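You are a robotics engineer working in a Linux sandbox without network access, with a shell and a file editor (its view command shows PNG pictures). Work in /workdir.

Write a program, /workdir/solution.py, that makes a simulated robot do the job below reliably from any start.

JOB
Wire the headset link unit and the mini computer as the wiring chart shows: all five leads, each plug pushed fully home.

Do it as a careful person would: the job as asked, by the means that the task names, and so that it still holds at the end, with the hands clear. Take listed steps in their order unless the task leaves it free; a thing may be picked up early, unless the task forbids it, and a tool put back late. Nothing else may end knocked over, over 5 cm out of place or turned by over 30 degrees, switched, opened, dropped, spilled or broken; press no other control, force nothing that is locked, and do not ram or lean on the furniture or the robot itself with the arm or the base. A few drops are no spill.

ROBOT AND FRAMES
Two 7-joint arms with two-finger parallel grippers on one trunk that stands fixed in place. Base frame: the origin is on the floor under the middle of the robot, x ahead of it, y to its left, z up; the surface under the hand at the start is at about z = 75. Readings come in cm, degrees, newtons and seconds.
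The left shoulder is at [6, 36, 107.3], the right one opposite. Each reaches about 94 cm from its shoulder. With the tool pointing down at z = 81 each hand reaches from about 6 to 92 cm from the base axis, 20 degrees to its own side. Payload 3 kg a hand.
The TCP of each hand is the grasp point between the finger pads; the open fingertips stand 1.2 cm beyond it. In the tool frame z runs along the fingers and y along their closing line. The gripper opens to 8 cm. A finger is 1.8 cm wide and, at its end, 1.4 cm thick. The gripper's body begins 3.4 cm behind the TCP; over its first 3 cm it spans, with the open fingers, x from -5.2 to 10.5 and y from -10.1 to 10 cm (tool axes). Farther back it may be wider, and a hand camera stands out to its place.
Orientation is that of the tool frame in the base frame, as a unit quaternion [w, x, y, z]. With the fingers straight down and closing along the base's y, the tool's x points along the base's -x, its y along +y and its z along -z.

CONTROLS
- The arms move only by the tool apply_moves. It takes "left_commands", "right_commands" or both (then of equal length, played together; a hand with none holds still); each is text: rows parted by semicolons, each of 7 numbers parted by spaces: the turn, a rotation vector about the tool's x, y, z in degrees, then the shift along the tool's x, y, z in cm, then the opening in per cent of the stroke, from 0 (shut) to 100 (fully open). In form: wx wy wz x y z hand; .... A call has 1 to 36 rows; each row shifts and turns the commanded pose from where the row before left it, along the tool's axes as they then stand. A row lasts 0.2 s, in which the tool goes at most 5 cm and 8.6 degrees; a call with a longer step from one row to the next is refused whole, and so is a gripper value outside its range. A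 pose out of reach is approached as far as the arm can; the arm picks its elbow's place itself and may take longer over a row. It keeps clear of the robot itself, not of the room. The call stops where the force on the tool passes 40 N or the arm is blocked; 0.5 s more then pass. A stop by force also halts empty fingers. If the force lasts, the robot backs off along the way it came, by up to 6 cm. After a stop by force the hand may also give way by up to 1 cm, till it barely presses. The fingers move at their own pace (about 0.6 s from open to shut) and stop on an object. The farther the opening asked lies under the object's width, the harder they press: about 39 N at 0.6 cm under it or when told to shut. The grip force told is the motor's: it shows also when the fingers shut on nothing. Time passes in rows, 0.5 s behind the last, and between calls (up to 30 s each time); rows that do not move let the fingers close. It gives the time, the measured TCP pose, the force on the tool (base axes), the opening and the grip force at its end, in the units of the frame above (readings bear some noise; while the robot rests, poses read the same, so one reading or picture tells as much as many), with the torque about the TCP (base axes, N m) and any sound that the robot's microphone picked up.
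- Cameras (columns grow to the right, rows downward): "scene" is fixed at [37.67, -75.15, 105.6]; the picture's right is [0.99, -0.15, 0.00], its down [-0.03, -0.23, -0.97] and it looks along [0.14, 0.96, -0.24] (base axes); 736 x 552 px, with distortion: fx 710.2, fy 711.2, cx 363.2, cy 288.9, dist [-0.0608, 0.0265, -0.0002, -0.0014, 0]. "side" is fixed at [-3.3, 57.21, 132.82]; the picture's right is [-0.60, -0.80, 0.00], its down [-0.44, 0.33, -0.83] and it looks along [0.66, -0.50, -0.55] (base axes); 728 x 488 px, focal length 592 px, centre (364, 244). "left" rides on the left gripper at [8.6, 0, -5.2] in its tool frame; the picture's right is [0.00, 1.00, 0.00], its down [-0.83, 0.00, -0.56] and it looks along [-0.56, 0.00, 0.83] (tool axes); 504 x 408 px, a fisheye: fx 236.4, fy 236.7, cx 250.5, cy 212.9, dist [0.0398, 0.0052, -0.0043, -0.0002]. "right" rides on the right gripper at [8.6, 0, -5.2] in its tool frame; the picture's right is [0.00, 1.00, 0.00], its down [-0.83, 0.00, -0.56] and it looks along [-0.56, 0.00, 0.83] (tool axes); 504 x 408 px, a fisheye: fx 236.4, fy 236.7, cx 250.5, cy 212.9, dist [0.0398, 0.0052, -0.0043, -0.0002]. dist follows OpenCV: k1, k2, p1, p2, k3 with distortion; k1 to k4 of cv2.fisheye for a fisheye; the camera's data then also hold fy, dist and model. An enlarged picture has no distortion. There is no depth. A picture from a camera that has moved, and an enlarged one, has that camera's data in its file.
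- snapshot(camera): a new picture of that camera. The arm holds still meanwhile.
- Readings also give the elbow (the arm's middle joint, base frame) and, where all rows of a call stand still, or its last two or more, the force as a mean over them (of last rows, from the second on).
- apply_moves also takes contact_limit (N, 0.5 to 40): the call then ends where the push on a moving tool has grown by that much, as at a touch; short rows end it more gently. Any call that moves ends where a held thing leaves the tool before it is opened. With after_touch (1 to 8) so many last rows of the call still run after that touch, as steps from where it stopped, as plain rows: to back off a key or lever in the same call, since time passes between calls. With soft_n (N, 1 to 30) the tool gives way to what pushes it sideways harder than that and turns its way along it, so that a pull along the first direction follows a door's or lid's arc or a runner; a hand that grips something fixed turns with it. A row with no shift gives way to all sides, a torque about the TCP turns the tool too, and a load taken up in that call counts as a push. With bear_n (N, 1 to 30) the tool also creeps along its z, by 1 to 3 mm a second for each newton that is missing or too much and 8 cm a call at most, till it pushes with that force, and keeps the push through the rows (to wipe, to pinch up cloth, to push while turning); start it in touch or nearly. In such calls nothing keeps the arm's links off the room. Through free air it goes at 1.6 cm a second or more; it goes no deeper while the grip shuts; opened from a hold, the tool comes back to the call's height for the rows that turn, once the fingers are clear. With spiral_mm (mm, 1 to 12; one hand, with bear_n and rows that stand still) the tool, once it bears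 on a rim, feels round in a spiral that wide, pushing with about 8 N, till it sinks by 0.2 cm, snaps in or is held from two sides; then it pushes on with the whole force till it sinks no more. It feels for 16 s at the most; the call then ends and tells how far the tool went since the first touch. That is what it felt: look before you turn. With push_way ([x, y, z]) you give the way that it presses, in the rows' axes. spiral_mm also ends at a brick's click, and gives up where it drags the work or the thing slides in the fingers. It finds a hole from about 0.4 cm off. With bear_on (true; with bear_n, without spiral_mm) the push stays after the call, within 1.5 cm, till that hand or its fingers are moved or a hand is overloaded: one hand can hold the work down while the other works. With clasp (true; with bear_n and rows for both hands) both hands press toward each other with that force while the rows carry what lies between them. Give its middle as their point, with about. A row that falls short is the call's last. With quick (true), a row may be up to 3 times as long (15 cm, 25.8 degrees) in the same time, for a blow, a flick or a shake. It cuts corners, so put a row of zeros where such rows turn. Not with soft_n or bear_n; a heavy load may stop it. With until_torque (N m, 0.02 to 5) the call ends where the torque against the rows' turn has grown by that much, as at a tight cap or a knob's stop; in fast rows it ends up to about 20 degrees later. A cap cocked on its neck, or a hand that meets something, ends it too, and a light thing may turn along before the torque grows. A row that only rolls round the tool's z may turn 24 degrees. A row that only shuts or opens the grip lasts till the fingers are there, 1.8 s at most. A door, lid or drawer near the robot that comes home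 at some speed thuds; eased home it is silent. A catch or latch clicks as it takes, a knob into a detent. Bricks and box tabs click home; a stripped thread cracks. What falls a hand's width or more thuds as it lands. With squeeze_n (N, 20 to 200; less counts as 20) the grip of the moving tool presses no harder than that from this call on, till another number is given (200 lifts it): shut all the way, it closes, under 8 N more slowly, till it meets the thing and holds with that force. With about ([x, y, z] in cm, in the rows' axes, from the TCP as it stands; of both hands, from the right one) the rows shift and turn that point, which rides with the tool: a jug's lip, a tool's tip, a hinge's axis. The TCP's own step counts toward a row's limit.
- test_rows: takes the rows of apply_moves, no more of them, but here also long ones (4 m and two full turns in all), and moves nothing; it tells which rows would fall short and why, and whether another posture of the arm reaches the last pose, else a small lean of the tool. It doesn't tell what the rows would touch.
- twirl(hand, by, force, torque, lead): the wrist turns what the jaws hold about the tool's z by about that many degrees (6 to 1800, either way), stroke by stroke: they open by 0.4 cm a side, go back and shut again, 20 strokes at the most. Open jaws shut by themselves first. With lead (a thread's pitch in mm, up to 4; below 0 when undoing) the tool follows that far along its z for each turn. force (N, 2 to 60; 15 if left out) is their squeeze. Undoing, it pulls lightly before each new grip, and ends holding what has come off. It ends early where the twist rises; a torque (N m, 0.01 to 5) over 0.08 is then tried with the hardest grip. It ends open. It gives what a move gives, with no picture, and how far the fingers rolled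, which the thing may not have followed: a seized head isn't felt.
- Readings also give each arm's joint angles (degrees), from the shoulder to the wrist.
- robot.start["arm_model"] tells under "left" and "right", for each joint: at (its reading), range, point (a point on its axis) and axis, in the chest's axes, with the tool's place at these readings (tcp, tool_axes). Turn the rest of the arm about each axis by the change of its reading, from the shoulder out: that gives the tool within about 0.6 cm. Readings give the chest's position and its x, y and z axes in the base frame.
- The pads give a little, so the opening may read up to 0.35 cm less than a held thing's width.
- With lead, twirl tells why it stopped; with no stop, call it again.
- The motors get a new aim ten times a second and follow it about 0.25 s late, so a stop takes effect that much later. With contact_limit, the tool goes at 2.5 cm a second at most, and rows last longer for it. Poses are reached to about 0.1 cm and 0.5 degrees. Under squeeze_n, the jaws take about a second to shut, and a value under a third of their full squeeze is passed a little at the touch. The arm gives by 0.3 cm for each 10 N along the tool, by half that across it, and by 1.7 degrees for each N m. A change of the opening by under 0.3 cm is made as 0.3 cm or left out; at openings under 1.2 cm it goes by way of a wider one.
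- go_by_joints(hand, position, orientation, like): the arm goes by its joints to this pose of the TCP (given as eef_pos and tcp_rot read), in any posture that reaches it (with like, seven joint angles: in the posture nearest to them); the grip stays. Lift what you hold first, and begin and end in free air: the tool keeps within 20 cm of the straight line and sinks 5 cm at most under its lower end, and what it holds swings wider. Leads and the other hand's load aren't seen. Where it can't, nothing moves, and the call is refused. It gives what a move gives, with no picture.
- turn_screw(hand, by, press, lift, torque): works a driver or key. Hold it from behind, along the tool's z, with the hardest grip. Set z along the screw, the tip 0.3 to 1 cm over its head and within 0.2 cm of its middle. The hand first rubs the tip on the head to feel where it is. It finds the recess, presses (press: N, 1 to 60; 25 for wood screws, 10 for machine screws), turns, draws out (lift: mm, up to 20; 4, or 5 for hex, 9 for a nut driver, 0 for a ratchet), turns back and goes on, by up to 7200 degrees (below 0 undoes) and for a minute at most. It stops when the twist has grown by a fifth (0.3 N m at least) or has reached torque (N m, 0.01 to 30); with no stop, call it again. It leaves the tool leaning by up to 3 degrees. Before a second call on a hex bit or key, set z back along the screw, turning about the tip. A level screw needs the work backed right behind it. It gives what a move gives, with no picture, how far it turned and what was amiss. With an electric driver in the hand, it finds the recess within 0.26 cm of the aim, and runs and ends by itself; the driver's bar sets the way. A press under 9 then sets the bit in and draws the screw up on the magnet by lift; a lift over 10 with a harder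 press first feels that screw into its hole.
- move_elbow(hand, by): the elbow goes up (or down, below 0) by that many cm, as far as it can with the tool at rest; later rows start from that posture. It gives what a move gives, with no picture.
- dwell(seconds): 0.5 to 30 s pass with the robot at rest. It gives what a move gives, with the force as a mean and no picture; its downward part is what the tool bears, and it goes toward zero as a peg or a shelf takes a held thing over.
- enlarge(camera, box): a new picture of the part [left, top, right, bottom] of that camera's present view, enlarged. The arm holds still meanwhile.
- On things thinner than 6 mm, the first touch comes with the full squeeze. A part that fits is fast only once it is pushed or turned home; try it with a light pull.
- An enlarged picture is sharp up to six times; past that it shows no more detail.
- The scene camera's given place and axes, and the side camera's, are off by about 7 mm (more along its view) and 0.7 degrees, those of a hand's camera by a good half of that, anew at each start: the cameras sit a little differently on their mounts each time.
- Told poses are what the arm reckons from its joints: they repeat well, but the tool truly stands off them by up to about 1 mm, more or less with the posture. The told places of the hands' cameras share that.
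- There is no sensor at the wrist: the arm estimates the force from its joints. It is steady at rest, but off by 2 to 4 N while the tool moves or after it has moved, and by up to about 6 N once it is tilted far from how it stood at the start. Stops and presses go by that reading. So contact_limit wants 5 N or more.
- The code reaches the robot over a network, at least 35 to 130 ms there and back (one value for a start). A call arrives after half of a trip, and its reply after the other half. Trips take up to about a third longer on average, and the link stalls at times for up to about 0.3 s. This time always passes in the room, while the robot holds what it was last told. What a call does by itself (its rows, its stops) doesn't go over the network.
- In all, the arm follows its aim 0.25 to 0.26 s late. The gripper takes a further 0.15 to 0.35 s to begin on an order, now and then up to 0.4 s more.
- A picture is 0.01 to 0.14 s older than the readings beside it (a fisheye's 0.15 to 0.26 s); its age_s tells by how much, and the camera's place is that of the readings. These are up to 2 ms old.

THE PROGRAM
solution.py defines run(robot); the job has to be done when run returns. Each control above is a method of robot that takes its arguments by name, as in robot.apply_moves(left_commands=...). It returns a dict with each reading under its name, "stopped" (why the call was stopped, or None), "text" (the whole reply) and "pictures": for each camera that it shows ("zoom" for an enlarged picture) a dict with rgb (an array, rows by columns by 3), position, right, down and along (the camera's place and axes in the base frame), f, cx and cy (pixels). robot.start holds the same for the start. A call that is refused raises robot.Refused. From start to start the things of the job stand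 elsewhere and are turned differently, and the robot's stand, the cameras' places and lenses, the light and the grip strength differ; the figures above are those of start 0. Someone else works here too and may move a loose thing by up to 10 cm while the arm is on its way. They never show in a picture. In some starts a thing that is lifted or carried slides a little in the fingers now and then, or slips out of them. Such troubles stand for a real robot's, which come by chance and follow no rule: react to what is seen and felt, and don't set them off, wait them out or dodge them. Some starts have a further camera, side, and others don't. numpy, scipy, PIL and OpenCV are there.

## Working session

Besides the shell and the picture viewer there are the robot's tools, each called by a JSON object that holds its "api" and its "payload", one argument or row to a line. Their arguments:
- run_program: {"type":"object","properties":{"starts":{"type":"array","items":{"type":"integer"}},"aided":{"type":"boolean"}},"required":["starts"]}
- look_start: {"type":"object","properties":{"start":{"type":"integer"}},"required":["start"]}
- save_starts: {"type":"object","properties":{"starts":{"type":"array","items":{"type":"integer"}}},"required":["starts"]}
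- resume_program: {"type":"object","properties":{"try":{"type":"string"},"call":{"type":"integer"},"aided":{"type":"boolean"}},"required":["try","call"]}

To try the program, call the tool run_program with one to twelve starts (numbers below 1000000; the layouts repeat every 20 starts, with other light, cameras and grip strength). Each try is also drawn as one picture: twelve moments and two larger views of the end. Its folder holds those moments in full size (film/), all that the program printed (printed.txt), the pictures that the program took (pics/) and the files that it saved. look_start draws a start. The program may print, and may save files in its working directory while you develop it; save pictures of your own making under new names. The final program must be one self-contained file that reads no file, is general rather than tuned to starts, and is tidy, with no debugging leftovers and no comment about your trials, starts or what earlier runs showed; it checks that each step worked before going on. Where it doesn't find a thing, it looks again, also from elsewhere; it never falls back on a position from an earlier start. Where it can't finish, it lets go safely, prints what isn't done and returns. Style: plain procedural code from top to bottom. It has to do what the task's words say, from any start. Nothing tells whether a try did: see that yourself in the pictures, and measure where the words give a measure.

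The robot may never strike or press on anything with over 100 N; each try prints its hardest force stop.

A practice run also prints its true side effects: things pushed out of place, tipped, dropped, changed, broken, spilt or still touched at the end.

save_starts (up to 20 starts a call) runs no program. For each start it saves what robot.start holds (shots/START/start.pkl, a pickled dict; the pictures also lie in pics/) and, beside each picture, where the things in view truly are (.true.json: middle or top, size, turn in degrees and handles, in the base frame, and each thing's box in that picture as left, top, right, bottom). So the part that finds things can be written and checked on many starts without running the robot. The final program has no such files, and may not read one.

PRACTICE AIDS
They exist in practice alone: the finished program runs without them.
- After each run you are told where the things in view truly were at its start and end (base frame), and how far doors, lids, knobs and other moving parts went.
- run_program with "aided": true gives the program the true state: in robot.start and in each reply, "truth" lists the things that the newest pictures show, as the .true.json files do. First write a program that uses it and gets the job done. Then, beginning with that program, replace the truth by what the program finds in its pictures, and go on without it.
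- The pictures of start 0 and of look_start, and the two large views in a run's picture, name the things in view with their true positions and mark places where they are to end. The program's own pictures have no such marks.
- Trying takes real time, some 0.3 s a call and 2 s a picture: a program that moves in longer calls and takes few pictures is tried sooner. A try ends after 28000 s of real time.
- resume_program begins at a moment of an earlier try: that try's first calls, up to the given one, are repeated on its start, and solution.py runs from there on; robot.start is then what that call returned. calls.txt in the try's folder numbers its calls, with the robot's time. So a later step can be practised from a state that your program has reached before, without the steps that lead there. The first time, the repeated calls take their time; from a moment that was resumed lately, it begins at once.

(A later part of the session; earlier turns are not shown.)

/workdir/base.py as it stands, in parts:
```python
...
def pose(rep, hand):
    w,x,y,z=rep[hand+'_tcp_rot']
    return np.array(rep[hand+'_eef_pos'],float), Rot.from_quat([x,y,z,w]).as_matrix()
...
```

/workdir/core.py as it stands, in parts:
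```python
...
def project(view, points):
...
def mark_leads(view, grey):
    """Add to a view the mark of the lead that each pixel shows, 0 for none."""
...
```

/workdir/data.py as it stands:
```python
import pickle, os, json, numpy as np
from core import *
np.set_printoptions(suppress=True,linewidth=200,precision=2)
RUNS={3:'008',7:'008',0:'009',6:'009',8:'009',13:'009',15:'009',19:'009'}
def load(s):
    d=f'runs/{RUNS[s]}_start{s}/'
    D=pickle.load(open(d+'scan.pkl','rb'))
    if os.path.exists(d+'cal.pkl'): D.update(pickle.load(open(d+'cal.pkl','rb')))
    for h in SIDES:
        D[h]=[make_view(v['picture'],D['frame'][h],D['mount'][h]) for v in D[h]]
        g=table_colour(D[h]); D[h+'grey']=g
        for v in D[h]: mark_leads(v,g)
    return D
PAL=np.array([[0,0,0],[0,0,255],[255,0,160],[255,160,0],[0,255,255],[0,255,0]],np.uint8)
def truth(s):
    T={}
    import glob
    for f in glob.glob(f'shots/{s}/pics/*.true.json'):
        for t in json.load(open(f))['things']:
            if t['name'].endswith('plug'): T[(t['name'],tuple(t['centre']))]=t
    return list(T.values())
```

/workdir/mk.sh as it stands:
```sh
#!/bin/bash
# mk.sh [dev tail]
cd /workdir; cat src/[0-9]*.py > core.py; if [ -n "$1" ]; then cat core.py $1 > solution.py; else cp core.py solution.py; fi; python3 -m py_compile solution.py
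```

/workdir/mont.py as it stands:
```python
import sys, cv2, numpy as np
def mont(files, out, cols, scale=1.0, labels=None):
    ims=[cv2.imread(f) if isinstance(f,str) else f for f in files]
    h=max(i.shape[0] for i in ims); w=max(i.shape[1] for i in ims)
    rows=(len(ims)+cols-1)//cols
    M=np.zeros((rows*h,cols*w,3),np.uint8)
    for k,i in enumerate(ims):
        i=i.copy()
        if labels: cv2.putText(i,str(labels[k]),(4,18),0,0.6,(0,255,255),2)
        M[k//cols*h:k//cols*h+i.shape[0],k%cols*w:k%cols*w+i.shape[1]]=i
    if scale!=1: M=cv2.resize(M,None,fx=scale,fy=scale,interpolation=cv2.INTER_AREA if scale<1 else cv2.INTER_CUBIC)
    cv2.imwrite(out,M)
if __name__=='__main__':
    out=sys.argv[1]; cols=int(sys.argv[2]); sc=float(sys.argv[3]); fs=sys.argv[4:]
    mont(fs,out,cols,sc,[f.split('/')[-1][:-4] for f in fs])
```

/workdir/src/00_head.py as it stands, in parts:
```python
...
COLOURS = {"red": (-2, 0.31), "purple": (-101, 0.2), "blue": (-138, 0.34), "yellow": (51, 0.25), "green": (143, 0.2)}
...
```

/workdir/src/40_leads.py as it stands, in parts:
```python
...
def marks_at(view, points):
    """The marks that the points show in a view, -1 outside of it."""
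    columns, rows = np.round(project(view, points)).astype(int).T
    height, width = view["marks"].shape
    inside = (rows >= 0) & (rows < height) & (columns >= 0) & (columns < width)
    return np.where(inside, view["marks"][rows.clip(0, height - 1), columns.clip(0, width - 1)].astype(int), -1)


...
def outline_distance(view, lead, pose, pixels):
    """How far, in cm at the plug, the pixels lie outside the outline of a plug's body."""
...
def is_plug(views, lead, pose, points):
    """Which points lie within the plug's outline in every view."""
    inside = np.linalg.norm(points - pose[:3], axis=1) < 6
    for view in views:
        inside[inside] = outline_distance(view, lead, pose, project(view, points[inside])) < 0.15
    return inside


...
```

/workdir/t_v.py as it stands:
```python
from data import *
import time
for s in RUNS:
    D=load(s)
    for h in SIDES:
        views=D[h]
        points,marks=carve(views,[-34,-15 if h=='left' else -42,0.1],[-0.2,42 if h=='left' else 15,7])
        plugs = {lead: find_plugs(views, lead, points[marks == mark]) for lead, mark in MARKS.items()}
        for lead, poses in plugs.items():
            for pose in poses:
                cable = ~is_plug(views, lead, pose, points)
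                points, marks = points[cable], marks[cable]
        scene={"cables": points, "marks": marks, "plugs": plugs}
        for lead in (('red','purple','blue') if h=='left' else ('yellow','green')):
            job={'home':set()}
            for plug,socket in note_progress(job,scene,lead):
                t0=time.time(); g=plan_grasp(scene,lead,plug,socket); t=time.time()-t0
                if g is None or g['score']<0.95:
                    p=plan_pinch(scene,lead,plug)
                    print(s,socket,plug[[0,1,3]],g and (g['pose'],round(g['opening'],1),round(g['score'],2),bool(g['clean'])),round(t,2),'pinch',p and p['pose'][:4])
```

```bash
cd /workdir && python3 - <<'E'
s=open('src/40_leads.py').read()
s=s.replace('''    """Which points lie within the plug's outline in every view."""
    inside = np.linalg.norm(points - pose[:3], axis=1) < 6
    for view in views:
        inside[inside] = outline_distance(view, lead, pose, project(view, points[inside])) < 0.15
''','''    """Which points lie within the plug's outline in every view that holds them."""
    inside = np.linalg.norm(points - pose[:3], axis=1) < 8
    for view in views:
        near = points[inside]
        inside[inside] = (outline_distance(view, lead, pose, project(view, near)) < 0.18) | (marks_at(view, near) < 0)
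''')
open('src/40_leads.py','w').write(s)
E
./mk.sh dev2.py; python3 t_v.py | sed 's/np.float64//g; s/array//g' | grep -v True
```

```text
3 switch DESK [-18.75  -9.64 -24.22] (([-19.5 ,  -9.31,   1.59, -24.22,  20.  ,   0.  ]), (3.2), (-2.21), False) 0.09 pinch [-26.3   -6.42   1.25 -20.31]
3 computer NETWORK [-16.26  -3.99 -23.85] (([-16.54,  -3.86,   1.53, -23.85,  14.  ,   0.  ]), (3.2), (-1.6), False) 0.1 pinch [-23.7   -0.7    1.25 -24.04]
7 computer SOUND [ -9.21 -21.41  -7.09] None 0.12 pinch [-13.71 -20.81   1.25  -8.06]
7 speaker IN [ -9.73 -23.69   4.39] None 0.02 pinch [-14.12 -24.08   1.25   6.61]
13 link VIDEO [-16.17   9.16   5.4 ] (([-17.17,   9.06,   1.62,   5.4 ,  26.  ,   0.  ]), (3.7), (-1.19), False) 0.1 pinch [-28.7    8.2    1.25   6.4 ]
15 switch DESK [-15.03 -11.62  25.52] (([-15.77, -11.98,   1.59,  25.52,  20.  ,   0.  ]), (3.2), (-1.09), False) 0.1 pinch [-21.55 -14.94   1.25  28.76]
15 computer NETWORK [-18.23  -6.44  26.51] (([-18.61,  -6.63,   1.59,  26.51,  20.  ,   0.  ]), (3.2), (-1.0), False) 0.09 pinch [-25.68 -10.27   1.25  27.16]
19 speaker IN [ -8.62 -29.3   28.5 ] (([ -9.59, -29.82,   1.64,  28.5 ,  30.  ,   0.  ]), (2.8), (-2.45), False) 0.02 pinch [-12.61 -31.28   1.25  25.34]
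```

{"api": "run_program", "payload": {
  "starts": [0,8]
}}

```text
start 0: the program ran to its end; ended at 2074 s after 1404 calls; force stops 1, the hardest at 40 N; side effects: none; picture: runs/010_start0/film.png
truly, at the start (base frame, cm): red lead middle [38.8, 37.4, 75.2]; red plug middle [49.9, 38.6, 75.6], turned -100.0 degrees; red plug middle [48.9, 32.5, 75.6], turned -100.0 degrees; purple lead middle [44.6, 17.9, 75.4]; purple plug middle [53.6, 24.7, 75.6], turned -67.0 degrees; purple plug middle [55.7, 18.9, 75.6], turned -69.0 degrees; blue lead middle [48.5, 13.5, 75.3]; blue plug middle [59.6, 12.8, 75.5], turned -109.0 degrees; blue plug middle [57.6, 6.9, 75.5], turned -109.0 degrees; yellow lead middle [38.1, -1.4, 75.4]; yellow plug middle [49.4, 0.2, 75.7], turned -94.0 degrees; yellow plug middle [48.7, -5.7, 75.7], turned -98.0 degrees; green lead middle [41.8, -9.4, 75.3]; green plug middle [52.7, -12.7, 75.6], turned -121.0 degrees; green plug middle [49.6, -18.0, 75.6], turned -123.0 degrees; wiring chart middle [86.6, 13.8, 92.8], turned -90.0 degrees
truly, at the end (base frame, cm): red lead middle [51.1, 27.1, 76.3]; red plug middle [51.3, 39.3, 75.6], turned -27.0 degrees; red plug middle [64.9, 27.6, 79.2], turned -90.0 degrees; purple lead middle [51.7, 12.4, 76.3]; purple plug middle [55.9, 23.3, 75.6], turned -47.0 degrees; purple plug middle [64.9, 11.5, 79.2], turned -90.0 degrees; blue lead middle [54.6, 12.7, 77.1]; blue plug middle [64.9, 18.4, 79.2], turned -90.0 degrees; blue plug middle [64.9, 7.1, 79.2], turned -90.0 degrees; yellow lead middle [50.8, -12.5, 76.2]; yellow plug middle [50.5, 0.7, 75.7], turned -23.0 degrees; yellow plug middle [65.1, -13.0, 79.2], turned -89.0 degrees; green lead middle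 [55.4, -15.9, 77.1]; green plug middle [65.2, -6.1, 79.2], turned -90.0 degrees; green plug middle [65.2, -25.8, 79.2], turned -90.0 degrees; sorter panel middle [61.0, -42.6, 81.1], turned 0.0 degrees
Not done: red lead to supply OUT, purple lead to link VIDEO, yellow lead to computer NETWORK, green lead to speaker IN

start 8: the program ran to its end; ended at 2298 s after 1609 calls; force stops 45, the hardest at 62 N; side effects: none; picture: runs/010_start8/film.png
truly, at the start (base frame, cm): red lead middle [54.3, 35.1, 75.3]; red plug middle [65.4, 33.2, 75.6], turned -116.0 degrees; red plug middle [62.7, 27.6, 75.6], turned -116.0 degrees; purple lead middle [54.8, 9.6, 75.3]; purple plug middle [62.6, 17.6, 75.6], turned -57.0 degrees; purple plug middle [64.9, 13.5, 75.6], turned -55.0 degrees; blue lead middle [56.3, 3.6, 75.4]; blue plug middle [66.9, 7.6, 75.5], turned -85.0 degrees; blue plug middle [67.2, 1.4, 75.5], turned -87.0 degrees; yellow lead middle [49.7, -11.4, 75.3]; yellow plug middle [60.9, -9.1, 75.7], turned -94.0 degrees; yellow plug middle [60.4, -15.3, 75.7], turned -94.0 degrees; green lead middle [50.7, -27.7, 75.3]; green plug middle [58.8, -19.6, 75.6], turned -61.0 degrees; green plug middle [61.8, -25.1, 75.6], turned -61.0 degrees; sorter panel middle [66.0, -47.7, 81.1], turned 0.0 degrees
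truly, at the end (base frame, cm): red lead middle [56.8, 32.0, 76.3]; red plug middle [69.9, 31.5, 79.1], turned -90.0 degrees; red plug middle [60.8, 21.7, 75.6], turned -131.0 degrees; purple lead middle [59.6, 12.3, 77.2]; purple plug middle [69.9, 18.0, 79.2], turned -90.0 degrees; purple plug middle [69.9, 6.5, 79.2], turned -90.0 degrees; blue lead middle [56.5, 6.9, 76.5]; blue plug middle [63.1, 14.7, 75.7], turned -75.0 degrees; blue plug middle [69.8, 2.3, 79.3], turned -95.0 degrees; yellow lead middle [59.5, -12.3, 77.1]; yellow plug middle [70.1, -6.7, 79.2], turned -90.0 degrees; yellow plug middle [70.1, -18.0, 79.2], turned -90.0 degrees; green lead middle [61.9, -20.9, 83.0]; green plug middle [70.1, -11.1, 79.2], turned -90.0 degrees; green plug middle [70.1, -30.8, 79.2], turned -89.0 degrees; sorter panel middle [66.0, -47.7, 81.1], turned 0.0 degrees
Not done: red lead to link POWER, green lead to computer SOUND
```

```bash
cd /workdir && wc -l runs/010_start0/log.txt && sed 's/np.float64//g; s/array//g' runs/010_start0/log.txt | head -70 | cut -c1-230
```

```text
973 runs/010_start0/log.txt
  20.1 #13 calibrate left True [66.52  5.52 75.  ] [ 0.14 -0.06 -0.02 -0.06  0.    0.11]
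  26.4 #19 survey left [-9. 43.] {'r': 2, 'p': 2, 'b': 2, 'y': 2}
  47.6 #32 calibrate right True [66.44  5.45 75.01] [ 0.15  0.35 -0.46 -0.11  0.05 -0.2 ]
  53.8 #38 survey right [-43.   9.] {'b': 2, 'y': 2, 'g': 2}
  64.0 #45 survey left [-7.7  15.95  0.  ] {'p': 1, 'b': 2, 'y': 1}
  64.0 #45  state blue [ -8.85   1.43   0.52 -18.95  -4.73   1.26] [ -6.8    7.29   0.61 -18.79   0.19   3.77] todo ['link DATA', 'computer HEADSET']
  64.0 #45  plan link DATA (([ -7.63,   7.58,   1.59, -18.79,  20.  ,   0.  ]), (3.4), (0.98), True)
  64.0 #45  plan computer HEADSET (([ -9.68,   1.72,   1.59, -18.95,  20.  ,   0.  ]), (3.4), (1.2), True)
  68.2 #47   fit pic 47 [-0.05 -0.   -0.   -0.27 -0.24  0.01] support 0.92
  72.4 #49   take True [ 0.08 -0.04  0.01] 1.7 1.8
  75.4 #51   fit pic 51 [-0.12 -0.02 -0.18  0.2  -9.06  0.16] support 0.88
  75.4 #51   socket link DATA [-0.01  0.  ] width 1.7
  77.2 #53   fit pic 53 [-0.04  0.03  0.02 -0.29  2.1  -0.25] support 0.92
  77.2 #53   socket link DATA [ 0.   -0.01] width 1.7
  87.3 #61   push 1.03:2 1.03:8 1.03:16 1.02:22 1.02:29 1.02:5 side 1.0 3.0 -> 1.0153544700533268
  89.9 #64   fit pic 64 [-0.08 -0.03  0.02  0.3  -0.78  0.05] support 0.92
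  89.9 #64   socket link DATA [ 0.01 -0.  ] width 1.7
  99.9 #72   push 1.11:3 1.11:10 1.11:17 1.11:24 1.11:30 1.11:4 side 3.0 3.0 -> 1.1064102256011008
 102.5 #75   fit pic 75 [-0.03  0.04  0.03  0.49 -0.14  0.1 ] support 0.92
 102.5 #75   socket link DATA [ 0.02 -0.01] width 1.7
 112.6 #83   push 1.14:6 1.14:13 1.14:19 1.13:23 1.13:29 1.13:3 side 2.0 3.0 -> 1.1336489693411558
 115.2 #85  plug_in link DATA False
 119.8 #87 STOP left stopped in row 12 (left hand): the force on the tool changed by as much as was asked; the commanded pose now lies on the row's line, as far along as the tool got [-12.    12.82   2.8   -0.25  20.04   0.14] goa
 129.1 #96 survey left [-7.57 16.29  0.  ] {'b': 2, 'y': 1}
 129.1 #96  state blue [ -8.86   1.45   0.59 -20.23  -3.52   1.13] [-11.08  12.87   1.82   3.79   0.85  10.65] todo ['link DATA', 'computer HEADSET']
 129.1 #96  plan link DATA (([-11.72,  12.82,   2.19,   3.79,  20.85,   0.  ]), (3.4), (-2.33), False)
 129.1 #96  plan computer HEADSET (([ -9.68,   1.75,   1.59, -20.23,  20.  ,   0.  ]), (3.4), (1.2), True)
 134.0 #98   fit pic 98 [ 0.02 -0.06 -0.   -0.03 -0.36 -0.01] support 0.92
 138.6 #100   take True [-0.07  0.04 -0.01] 1.7 1.8
 141.6 #102   fit pic 102 [-0.    0.01 -0.04 -0.26  0.47 -0.23] support 0.92
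 141.6 #102   socket computer HEADSET [0.02 0.  ] width 1.7
 156.5 #114   push 1.01:1 0.83:2 0.73:5 0.62:8 0.50:12 0.41:14 0.15:12 -0.01:16* -0.01:22 -0.00:-2 side 3.0 3.0 -> -0.013026647384808854
 156.5 #114  plug_in computer HEADSET True
 165.9 #123 survey left [-7.55 21.87  0.  ] {'p': 2, 'b': 2, 'y': 1}
 165.9 #123  state blue [-1.56  1.68  4.56  2.38 10.08 -6.07] [-10.4   13.4    1.78  41.46  -0.48  -1.56] todo ['link DATA']
 165.9 #123  plan link DATA None
 165.9 #123  PINCH {'pose': ([-14.34,   9.73,   1.65,  43.96,   0.  ,   0.  ]), 'opening': (2.0), 'score': (1.24), 'way': ([-0.72, -0.69, -0.05])}
 174.8 #126   take True [-0.13 -0.02  0.  ] 0.23 0.37
 187.3 #136 survey left [-7.32 22.4   0.  ] {'p': 2, 'b': 2, 'y': 2}
 187.3 #136  state blue [-11.55  11.84   0.63  38.12  -0.28  -1.88] [-1.58  1.7   4.56  2.18  6.06 -0.62] todo ['link DATA']
 187.3 #136  plan link DATA (([-12.18,  10.66,   1.59,  68.12,  20.  ,   0.  ]), (4.4), (0.02), True)
 193.2 #138   fit pic 138 [-0.04  0.02 -0.    0.47 -0.01  0.03] support 0.71
 197.8 #140   take True [-0.01 -0.01  0.02] 1.68 1.8
 202.6 #142   fit pic 142 [ 0.43  0.02  0.1   1.12 -0.99  0.2 ] support 0.79
 202.6 #142   socket link DATA [0.01 0.01] width 1.68
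 215.1 #152   push 1.15:5 1.01:9 0.97:14 0.77:15 0.77:20 0.34:13* 0.34:20 0.35:-3 side -1.0 3.0 -> 0.336640489971086
 215.1 #152  plug_in link DATA True
 224.7 #161 survey left [-7.3 21.9  0. ] {'p': 2, 'b': 2, 'y': 1}
 224.7 #161  state blue [-1.54 12.92  4.23  0.79  0.77  5.13] [-1.57  1.71  4.54  0.84  8.63 -2.05] todo []
 233.0 #167 survey left [ 7.96 30.73  0.  ] {'r': 1, 'p': 2, 'b': 1}
 233.0 #167  state purple [-13.03  16.97   0.69  30.34  -2.34  -0.61] [-14.11  21.75   0.72  23.9   -1.43   2.61] todo ['computer VIDEO', 'link VIDEO']
 233.0 #167  plan computer VIDEO (([-13.77,  16.53,   1.59,  30.34,  20.  ,   0.  ]), (3.7), (1.03), True)
 233.0 #167  plan link VIDEO (([-14.89,  21.4 ,   1.59,  23.9 ,  20.  ,   0.  ]), (3.7), (0.94), True)
 237.9 #169   fit pic 169 [-0.04  0.02 -0.    0.39 -0.52  0.01] support 0.96
 242.1 #171   take True [-0.1  -0.11  0.01] 1.99 2.1
 245.7 #173   fit pic 173 [ 0.03  0.02 -0.05  0.41  0.41 -0.12] support 0.96
 245.7 #173   socket computer VIDEO [ 0.01 -0.02] width 1.99
 260.8 #185   push 0.97:0 0.84:2 0.71:6 0.63:9 0.55:12 0.40:16 0.40:20 -0.01:14* -0.02:20 -0.01:1 side 2.0 4.0 -> -0.022995617618841724
 260.8 #185  plug_in computer VIDEO True
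 270.8 #194 survey left [-3.   30.75  0.  ] {'r': 1, 'p': 2, 'b': 2}
 270.8 #194  state purple [-13.46  21.71   0.62  59.09  -0.34   0.64] [-1.5   6.    4.37  1.55  7.74  6.31] todo ['link VIDEO']
 270.8 #194  plan link VIDEO (([-13.9 ,  20.97,   1.59,  59.09,  20.  ,   0.  ]), (3.7), (1.2), True)
 276.2 #196   fit pic 196 [-0.07 -0.02 -0.   -0.45 -0.34  0.06] support 0.92
 280.6 #198   take True [ 0.01 -0.11  0.08] 1.99 2.1
 285.2 #200   fit pic 200 [  0.01   0.    -0.23   0.1  -10.7    0.2 ] support 0.96
 285.2 #200   socket link VIDEO [ 0. -0.] width 1.99
 287.0 #202   fit pic 202 [-0.01  0.    0.11 -0.28  4.27 -0.04] support 0.96
 287.0 #202   socket link VIDEO [0.01 0.05] width 1.99
 288.6 #204   fit pic 204 [-0.08  0.02 -0.07  0.37 -2.51  0.29] support 0.96
 288.6 #204   socket link VIDEO [ 0.04 -0.02] width 1.99
```

```bash
cd /workdir && tail -1 runs/010_start0/log.txt; tail -1 runs/010_start8/log.txt; cat > lg.sh <<'E'
#!/bin/bash
# lg.sh run [grep -E pattern]
sed 's/np.float64//g; s/array//g; s/  */ /g; s/\[ /[/g; s/the force on the tool changed by as much as was asked; the commanded pose now lies on the row.s line, as far along as the tool got/touch/' runs/$1/log.txt | grep -E "${2:-.}" | cut -c1-${3:-200}
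E
chmod +x lg.sh; ./lg.sh 010_start0 'push|fit pic|socket' | sed -n '22,75p'
```

```text
2074.4 #1404 END real 2104
2298.3 #1609 END real 2646
 245.7 #173 fit pic 173 [0.03 0.02 -0.05 0.41 0.41 -0.12] support 0.96
 245.7 #173 socket computer VIDEO [0.01 -0.02] width 1.99
 260.8 #185 push 0.97:0 0.84:2 0.71:6 0.63:9 0.55:12 0.40:16 0.40:20 -0.01:14* -0.02:20 -0.01:1 side 2.0 4.0 -> -0.022995617618841724
 276.2 #196 fit pic 196 [-0.07 -0.02 -0. -0.45 -0.34 0.06] support 0.92
 285.2 #200 fit pic 200 [0.01 0. -0.23 0.1 -10.7 0.2 ] support 0.96
 285.2 #200 socket link VIDEO [0. -0.] width 1.99
 287.0 #202 fit pic 202 [-0.01 0. 0.11 -0.28 4.27 -0.04] support 0.96
 287.0 #202 socket link VIDEO [0.01 0.05] width 1.99
 288.6 #204 fit pic 204 [-0.08 0.02 -0.07 0.37 -2.51 0.29] support 0.96
 288.6 #204 socket link VIDEO [0.04 -0.02] width 1.99
 299.8 #213 push 1.02:-0 0.97:5 0.97:13 0.97:20 0.98:26 0.98:32 0.99:0 side 1.0 3.0 -> 0.9781403195013678
 302.4 #216 fit pic 216 [0.03 -0. 0.02 0.4 0.93 -0.2 ] support 0.96
 302.4 #216 socket link VIDEO [0.03 0.03] width 1.99
 313.7 #225 push 0.96:-1 0.94:5 0.94:13 0.94:19 0.94:25 0.94:31 0.94:-0 side 2.0 4.0 -> 0.9421174362311389
 335.8 #240 fit pic 240 [-0.02 0.03 -0. 0.36 -0.35 0.02] support 0.96
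 344.6 #244 fit pic 244 [0.01 0.03 -0.22 0.72 -10.02 0.29] support 0.96
 344.6 #244 socket link VIDEO [0. -0.02] width 1.99
 346.8 #246 fit pic 246 [0.03 -0.02 0.04 0.18 3.09 -0.13] support 0.96
 346.8 #246 socket link VIDEO None width 1.99
 359.2 #256 push 1.04:0 0.86:2 0.86:7 0.86:13 0.86:20 0.85:26 0.85:32 0.86:0 side 3.0 4.0 -> 0.8503560523060361
 362.1 #259 fit pic 259 [-0.03 0.05 -0.08 0.18 -3.9 0.13] support 0.96
 362.1 #259 socket link VIDEO [0.04 -0.05] width 1.99
 376.0 #270 push 1.07:0 0.85:0 0.85:6 0.85:12 0.85:19 0.84:25 0.84:28 0.84:33 0.85:1 side -1.0 3.0 -> 0.8390871085998968
 378.8 #273 fit pic 273 [-0.03 -0.03 0.1 0.13 4.23 -0.14] support 0.92
 378.8 #273 socket link VIDEO None width 1.99
 414.8 #296 fit pic 296 [-0.03 0.03 -0. 0.11 -0.28 0.03] support 0.96
 423.6 #300 fit pic 300 [-0.13 -0.01 -0.16 0.32 -9.39 0.21] support 0.96
 423.6 #300 socket link VIDEO [-0.02 0. ] width 2.02
 425.7 #302 fit pic 302 [0.01 0.02 0.05 -0.09 3.08 0.02] support 0.96
 425.7 #302 socket link VIDEO [0. 0.03] width 2.02
 436.9 #311 push 0.99:1 0.99:6 0.99:13 0.98:19 0.98:25 0.98:31 1.01:2 side 1.0 5.0 -> 0.9826227349443029
 439.5 #314 fit pic 314 [-0.08 -0.01 0.01 -0.43 -1.93 0.25] support 0.96
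 439.5 #314 socket link VIDEO [0.01 -0.02] width 2.02
 449.6 #322 push 1.07:4 1.07:10 1.06:16 1.06:23 1.06:29 1.07:0 side 2.0 3.0 -> 1.0589980809371808
 452.2 #325 fit pic 325 [0.02 -0. -0.03 0.02 0.47 -0.08] support 0.96
 452.2 #325 socket link VIDEO [-0. -0.03] width 2.02
 462.3 #333 push 1.06:2 1.06:10 1.06:16 1.05:22 1.05:28 1.06:1 side 3.0 3.0 -> 1.0520304506897906
 483.9 #348 fit pic 348 [-0. 0.03 -0. -0.24 -0.32 -0. ] support 0.92
 492.9 #352 fit pic 352 [-0.06 0.03 -0.24 0.8 -10.31 0.31] support 0.96
 492.9 #352 socket link VIDEO [-0. -0.01] width 1.99
 494.8 #354 fit pic 354 [0.03 0.02 0.05 0.25 3.03 -0.29] support 0.96
 494.8 #354 socket link VIDEO None width 1.99
 507.3 #364 push 1.03:0 0.92:2 0.92:10 0.91:15 0.91:21 0.91:27 0.90:33 0.96:-0 side -2.0 5.0 -> 0.9004530770959582
 510.1 #367 fit pic 367 [-0.03 -0.03 -0.02 0.08 -1.77 0.07] support 0.96
 510.1 #367 socket link VIDEO [-0.01 -0.04] width 1.99
 521.3 #376 push 0.97:-0 0.92:4 0.92:9 0.90:17 0.90:23 0.90:29 0.91:-1 side 1.0 6.0 -> 0.9030981225053396
 524.1 #379 fit pic 379 [0.09 0.01 0.17 -0.47 10.11 0.02] support 0.96
 524.1 #379 socket link VIDEO [0.01 -0. ] width 1.99
 545.0 #393 fit pic 393 [-0.04 0.01 -0. 0.18 -0.34 -0. ] support 0.96
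 553.8 #397 fit pic 397 [-0.02 0.01 -0.21 -0.23 -8.55 0.07] support 0.96
 553.8 #397 socket link VIDEO [0.03 -0.02] width 1.99
 555.6 #399 fit pic 399 [0.03 -0.02 0.03 0.09 0.98 -0.16] support 0.96
 555.6 #399 socket link VIDEO [0.01 0.02] width 1.99
 568.0 #409 push 0.98:-0 0.89:2 0.89:9 0.88:15 0.88:21 0.88:27 0.87:33 0.88:1 side 3.0 5.0 -> 0.8724313164614839
```

```bash
cd /workdir && cat > showfit.py <<'E'
import sys,pickle,glob,cv2,numpy as np
from core import *
from mont import mont
np.set_printoptions(suppress=True,linewidth=200,precision=2)
def pic(run,n):
    return cv2.imread(f'runs/{run}/pics/{n:03d}_zoom.png')[:,:,::-1].copy()
def loadfit(run,n):
    F=pickle.load(open(f'runs/{run}/fit{n:03d}.pkl','rb'))
    v=F['view']; v['rgb']=pic(run,v['n'])
    g=F['grey']; g=g['left' if F['lead'] in('red','purple','blue') else 'right']
    mark_leads(v,g); return F
def draw(v,lead,pose,im,col):
    yy,xx=np.mgrid[:im.shape[0],:im.shape[1]]
    c=project(v,pose[:3]); R=3*v['focal'][0]/np.linalg.norm(pose[:3]-v['place'])
    m=(abs(xx-c[0])<R)&(abs(yy-c[1])<R)
    d=np.full(im.shape[:2],9.0); d[m]=outline_distance(v,lead,pose,np.c_[xx[m],yy[m]].astype(float))
    cs,_=cv2.findContours((d<0).astype(np.uint8),cv2.RETR_LIST,cv2.CHAIN_APPROX_NONE)
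    cv2.drawContours(im,cs,-1,col,1)
def bright(rgb,g=1.6): return np.clip(rgb[:,:,::-1].astype(float)*g,0,255).astype(np.uint8).copy()
if __name__=='__main__':
    run=sys.argv[1]; ims=[]
    for n in map(int,sys.argv[2:]):
        F=loadfit(run,n); v=F['view']; im=bright(v['rgb'])
        draw(v,F['lead'],F['guess'],im,(0,255,255)); draw(v,F['lead'],F['fit'][0],im,(0,255,0))
        ims.append(im[::-1,::-1].copy())
    mont(ims,'v/a.png',3,1.0,sys.argv[2:])
E
ls runs/010_start0/pics | sed -n '20,40p' | tr '\n' ' '; python3 showfit.py 010_start0 51 53 102 142 200 204
```

```text
016_zoom.png 018_zoom.json 018_zoom.png 021_zoom.json 021_zoom.png 023_zoom.json 023_zoom.png 027_zoom.json 027_zoom.png 030_zoom.json 030_zoom.png 032_zoom.json 032_zoom.png 035_zoom.json 035_zoom.png 037_zoom.json 037_zoom.png 039_zoom.json 039_zoom.png 042_zoom.json 042_zoom.png [ WARN:0@0.835] global loadsave.cpp:275 findDecoder imread_('runs/010_start0/pics/051_zoom.png'): can't open/read file: check file path/integrity
Traceback (most recent call last):
  File "/workdir/showfit.py", line 23, in <module>
    F=loadfit(run,n); v=F['view']; im=bright(v['rgb'])
  File "/workdir/showfit.py", line 9, in loadfit
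    v=F['view']; v['rgb']=pic(run,v['n'])
                          ~~~^^^^^^^^^^^^
  File "/workdir/showfit.py", line 6, in pic
    return cv2.imread(f'runs/{run}/pics/{n:03d}_zoom.png')[:,:,::-1].copy()
           ~~~~~~~~~~~~~~~~~~~~~~~~~~~~~~~~~~~~~~~~~~~~~~~^^^^^^^^^^
TypeError: 'NoneType' object is not subscriptable
```

View /workdir/v/a.png

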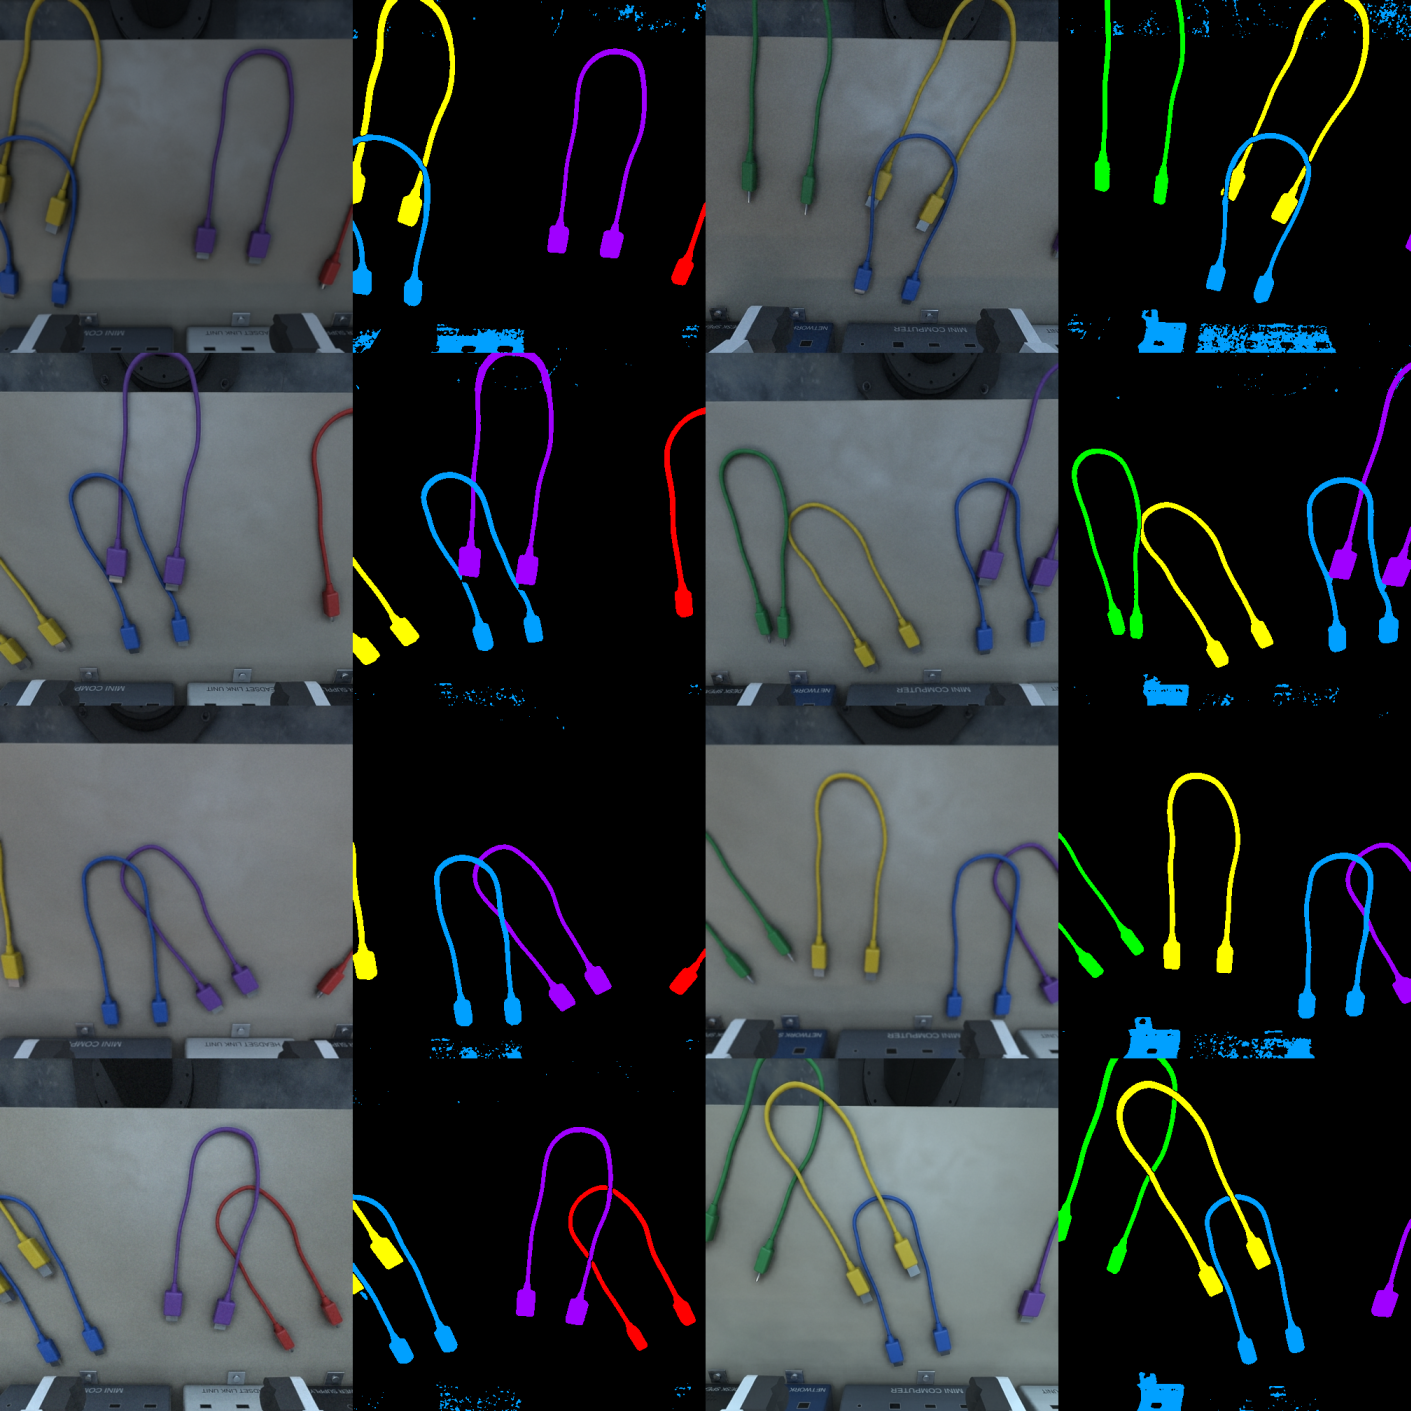

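```bash
cd /workdir && ls runs/010_start0/pics/*.png | sed 's/.*\///' | sed -n '20,32p' | tr '\n' ' '; ls runs/010_start0/pics/*.png | wc -l; sed -n '44,56p' runs/010_start0/calls.txt | cut -c1-120; sed -i "s/pic(run,v\['n'\])/pic(run,v['n']-1)/" showfit.py; python3 showfit.py 010_start0 51 53 102 142 200 204; du -sh runs; df -h /workdir | tail -1
```

```text
042_zoom.png 044_zoom.png 046_zoom.png 050_zoom.png 052_zoom.png 055_zoom.png 057_zoom.png 062_zoom.png 065_zoom.png 078_zoom.png 091_zoom.png 1003_zoom.png 1005_zoom.png 417
44 64.0 s apply_moves
45 64.1 s enlarge
46 68.2 s apply_moves
47 68.3 s enlarge
48 71.4 s apply_moves
49 72.4 s apply_moves
50 75.4 s apply_moves
51 75.5 s enlarge
52 77.2 s apply_moves
53 77.3 s enlarge
54 79.0 s apply_moves
55 80.2 s apply_moves
56 81.4 s apply_moves
639M	runs
/dev/vda        252G  2.2G   80G   3% /[ WARN:0@1.191] global loadsave.cpp:275 findDecoder imread_('runs/010_start0/pics/101_zoom.png'): can't open/read file: check file path/integrity
Traceback (most recent call last):
  File "/workdir/showfit.py", line 23, in <module>
    F=loadfit(run,n); v=F['view']; im=bright(v['rgb'])
  File "/workdir/showfit.py", line 9, in loadfit
    v=F['view']; v['rgb']=pic(run,v['n']-1)
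                          ~~~^^^^^^^^^^^^^^
  File "/workdir/showfit.py", line 6, in pic
    return cv2.imread(f'runs/{run}/pics/{n:03d}_zoom.png')[:,:,::-1].copy()
           ~~~~~~~~~~~~~~~~~~~~~~~~~~~~~~~~~~~~~~~~~~~~~~~^^^^^^^^^^
TypeError: 'NoneType' object is not subscriptable
```

```bash
cd /workdir && python3 - <<'E'
s=open('showfit.py').read()
s=s.replace("""    return cv2.imread(f'runs/{run}/pics/{n:03d}_zoom.png')[:,:,::-1].copy()""","""    calls=[int(l.split()[0]) for l in open(f'runs/{run}/calls.txt') if 'enlarge' in l]
    files=sorted(glob.glob(f'runs/{run}/pics/*_zoom.png'),key=lambda f:int(f.split('/')[-1].split('_')[0]))
    return cv2.imread(files[calls.index(n)])[:,:,::-1].copy()""").replace("v['n']-1","v['n']")
open('showfit.py','w').write(s)
E
python3 showfit.py 010_start0 51 53 102 142 200 204 && echo ok
```

```text
ok
```

View /workdir/v/a.png

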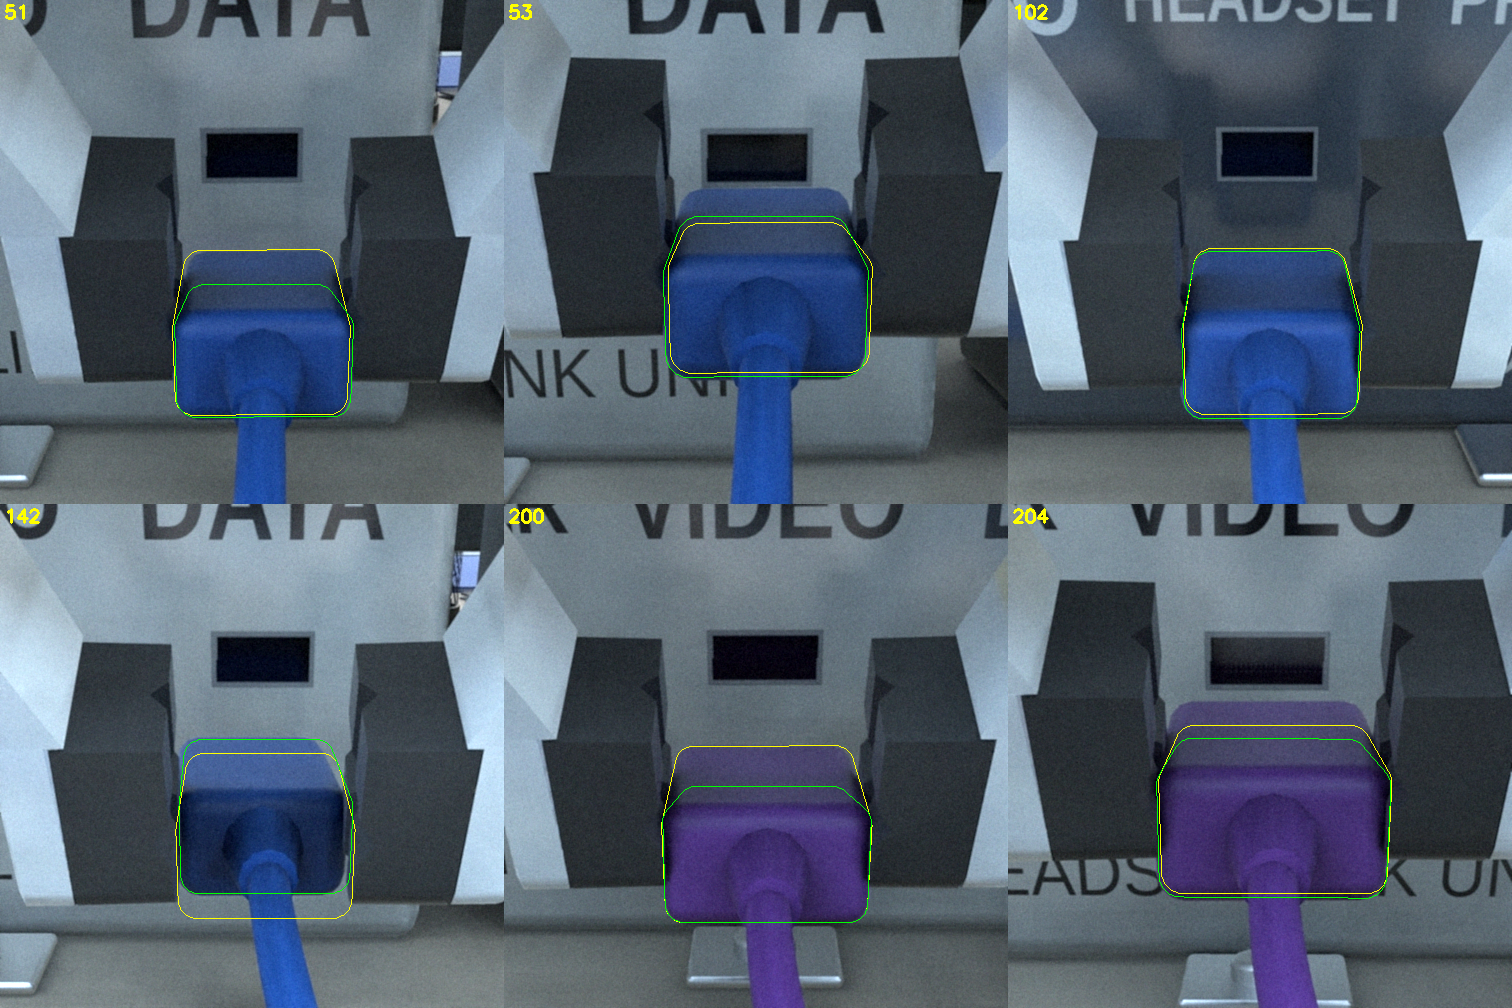

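```bash
cd /workdir && cat > t_v.py <<'E'
from showfit import *
import re
rows=[];seen={}
for run in ('010_start0','010_start8'):
    L=open(f'runs/{run}/log.txt').read().split('\n')
    first=False
    for i,l in enumerate(L):
        if ' take True' in l: first=True
        if first and '  socket ' in l:
            first=False
            name=' '.join(l.split('socket ')[1].split()[:2]); n=int(l.split('#')[1].split()[0])
            if (run,name) not in seen: seen[run,name]=n
ims=[]
for (run,name),n in seen.items():
    F=loadfit(run,n); v=F['view']; lead=F['lead']; g=F['grey']['left' if lead in('red','purple','blue') else 'right']
    red, green, blue = np.moveaxis(cv2.GaussianBlur(v["rgb"].astype(np.float32), (0, 0), 1.5) / g, 2, 0)
    c=(red - (green + blue) / 2 + 0.866j * (green - blue)) / (red + green + blue + 0.15)
    r=(c*np.exp(-1j*np.radians(COLOURS[lead][0]))/COLOURS[lead][1]).real
    im=bright(v['rgb']); im2=cv2.applyColorMap(np.clip((r+0.25)*190,0,255).astype(np.uint8),cv2.COLORMAP_TURBO)
    draw(v,lead,F['guess'],im,(0,255,255)); draw(v,lead,F['guess'],im2,(255,255,255))
    x,y=project(v,F['guess'][:3]).astype(int)
    crop=lambda a:cv2.getRectSubPix(a,(250,250),(float(x),float(y)+10))[::-1,::-1]
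    ims.append(np.vstack([crop(im),crop(im2)]))
print(seen.keys())
mont(ims,'v/a.png',10,0.62,[k[1][:9] for k in seen])
E
python3 t_v.py
```

```text
dict_keys([('010_start0', 'link DATA'), ('010_start0', 'computer HEADSET'), ('010_start0', 'computer VIDEO'), ('010_start0', 'link VIDEO'), ('010_start0', 'speaker IN'), ('010_start0', 'computer SOUND'), ('010_start0', 'link POWER'), ('010_start0', 'switch DESK'), ('010_start8', 'link DATA'), ('010_start8', 'computer HEADSET'), ('010_start8', 'link POWER'), ('010_start8', 'supply OUT'), ('010_start8', 'computer SOUND'), ('010_start8', 'speaker IN'), ('010_start8', 'switch DESK'), ('010_start8', 'link VIDEO'), ('010_start8', 'computer VIDEO'), ('010_start8', 'computer NETWORK')])
```

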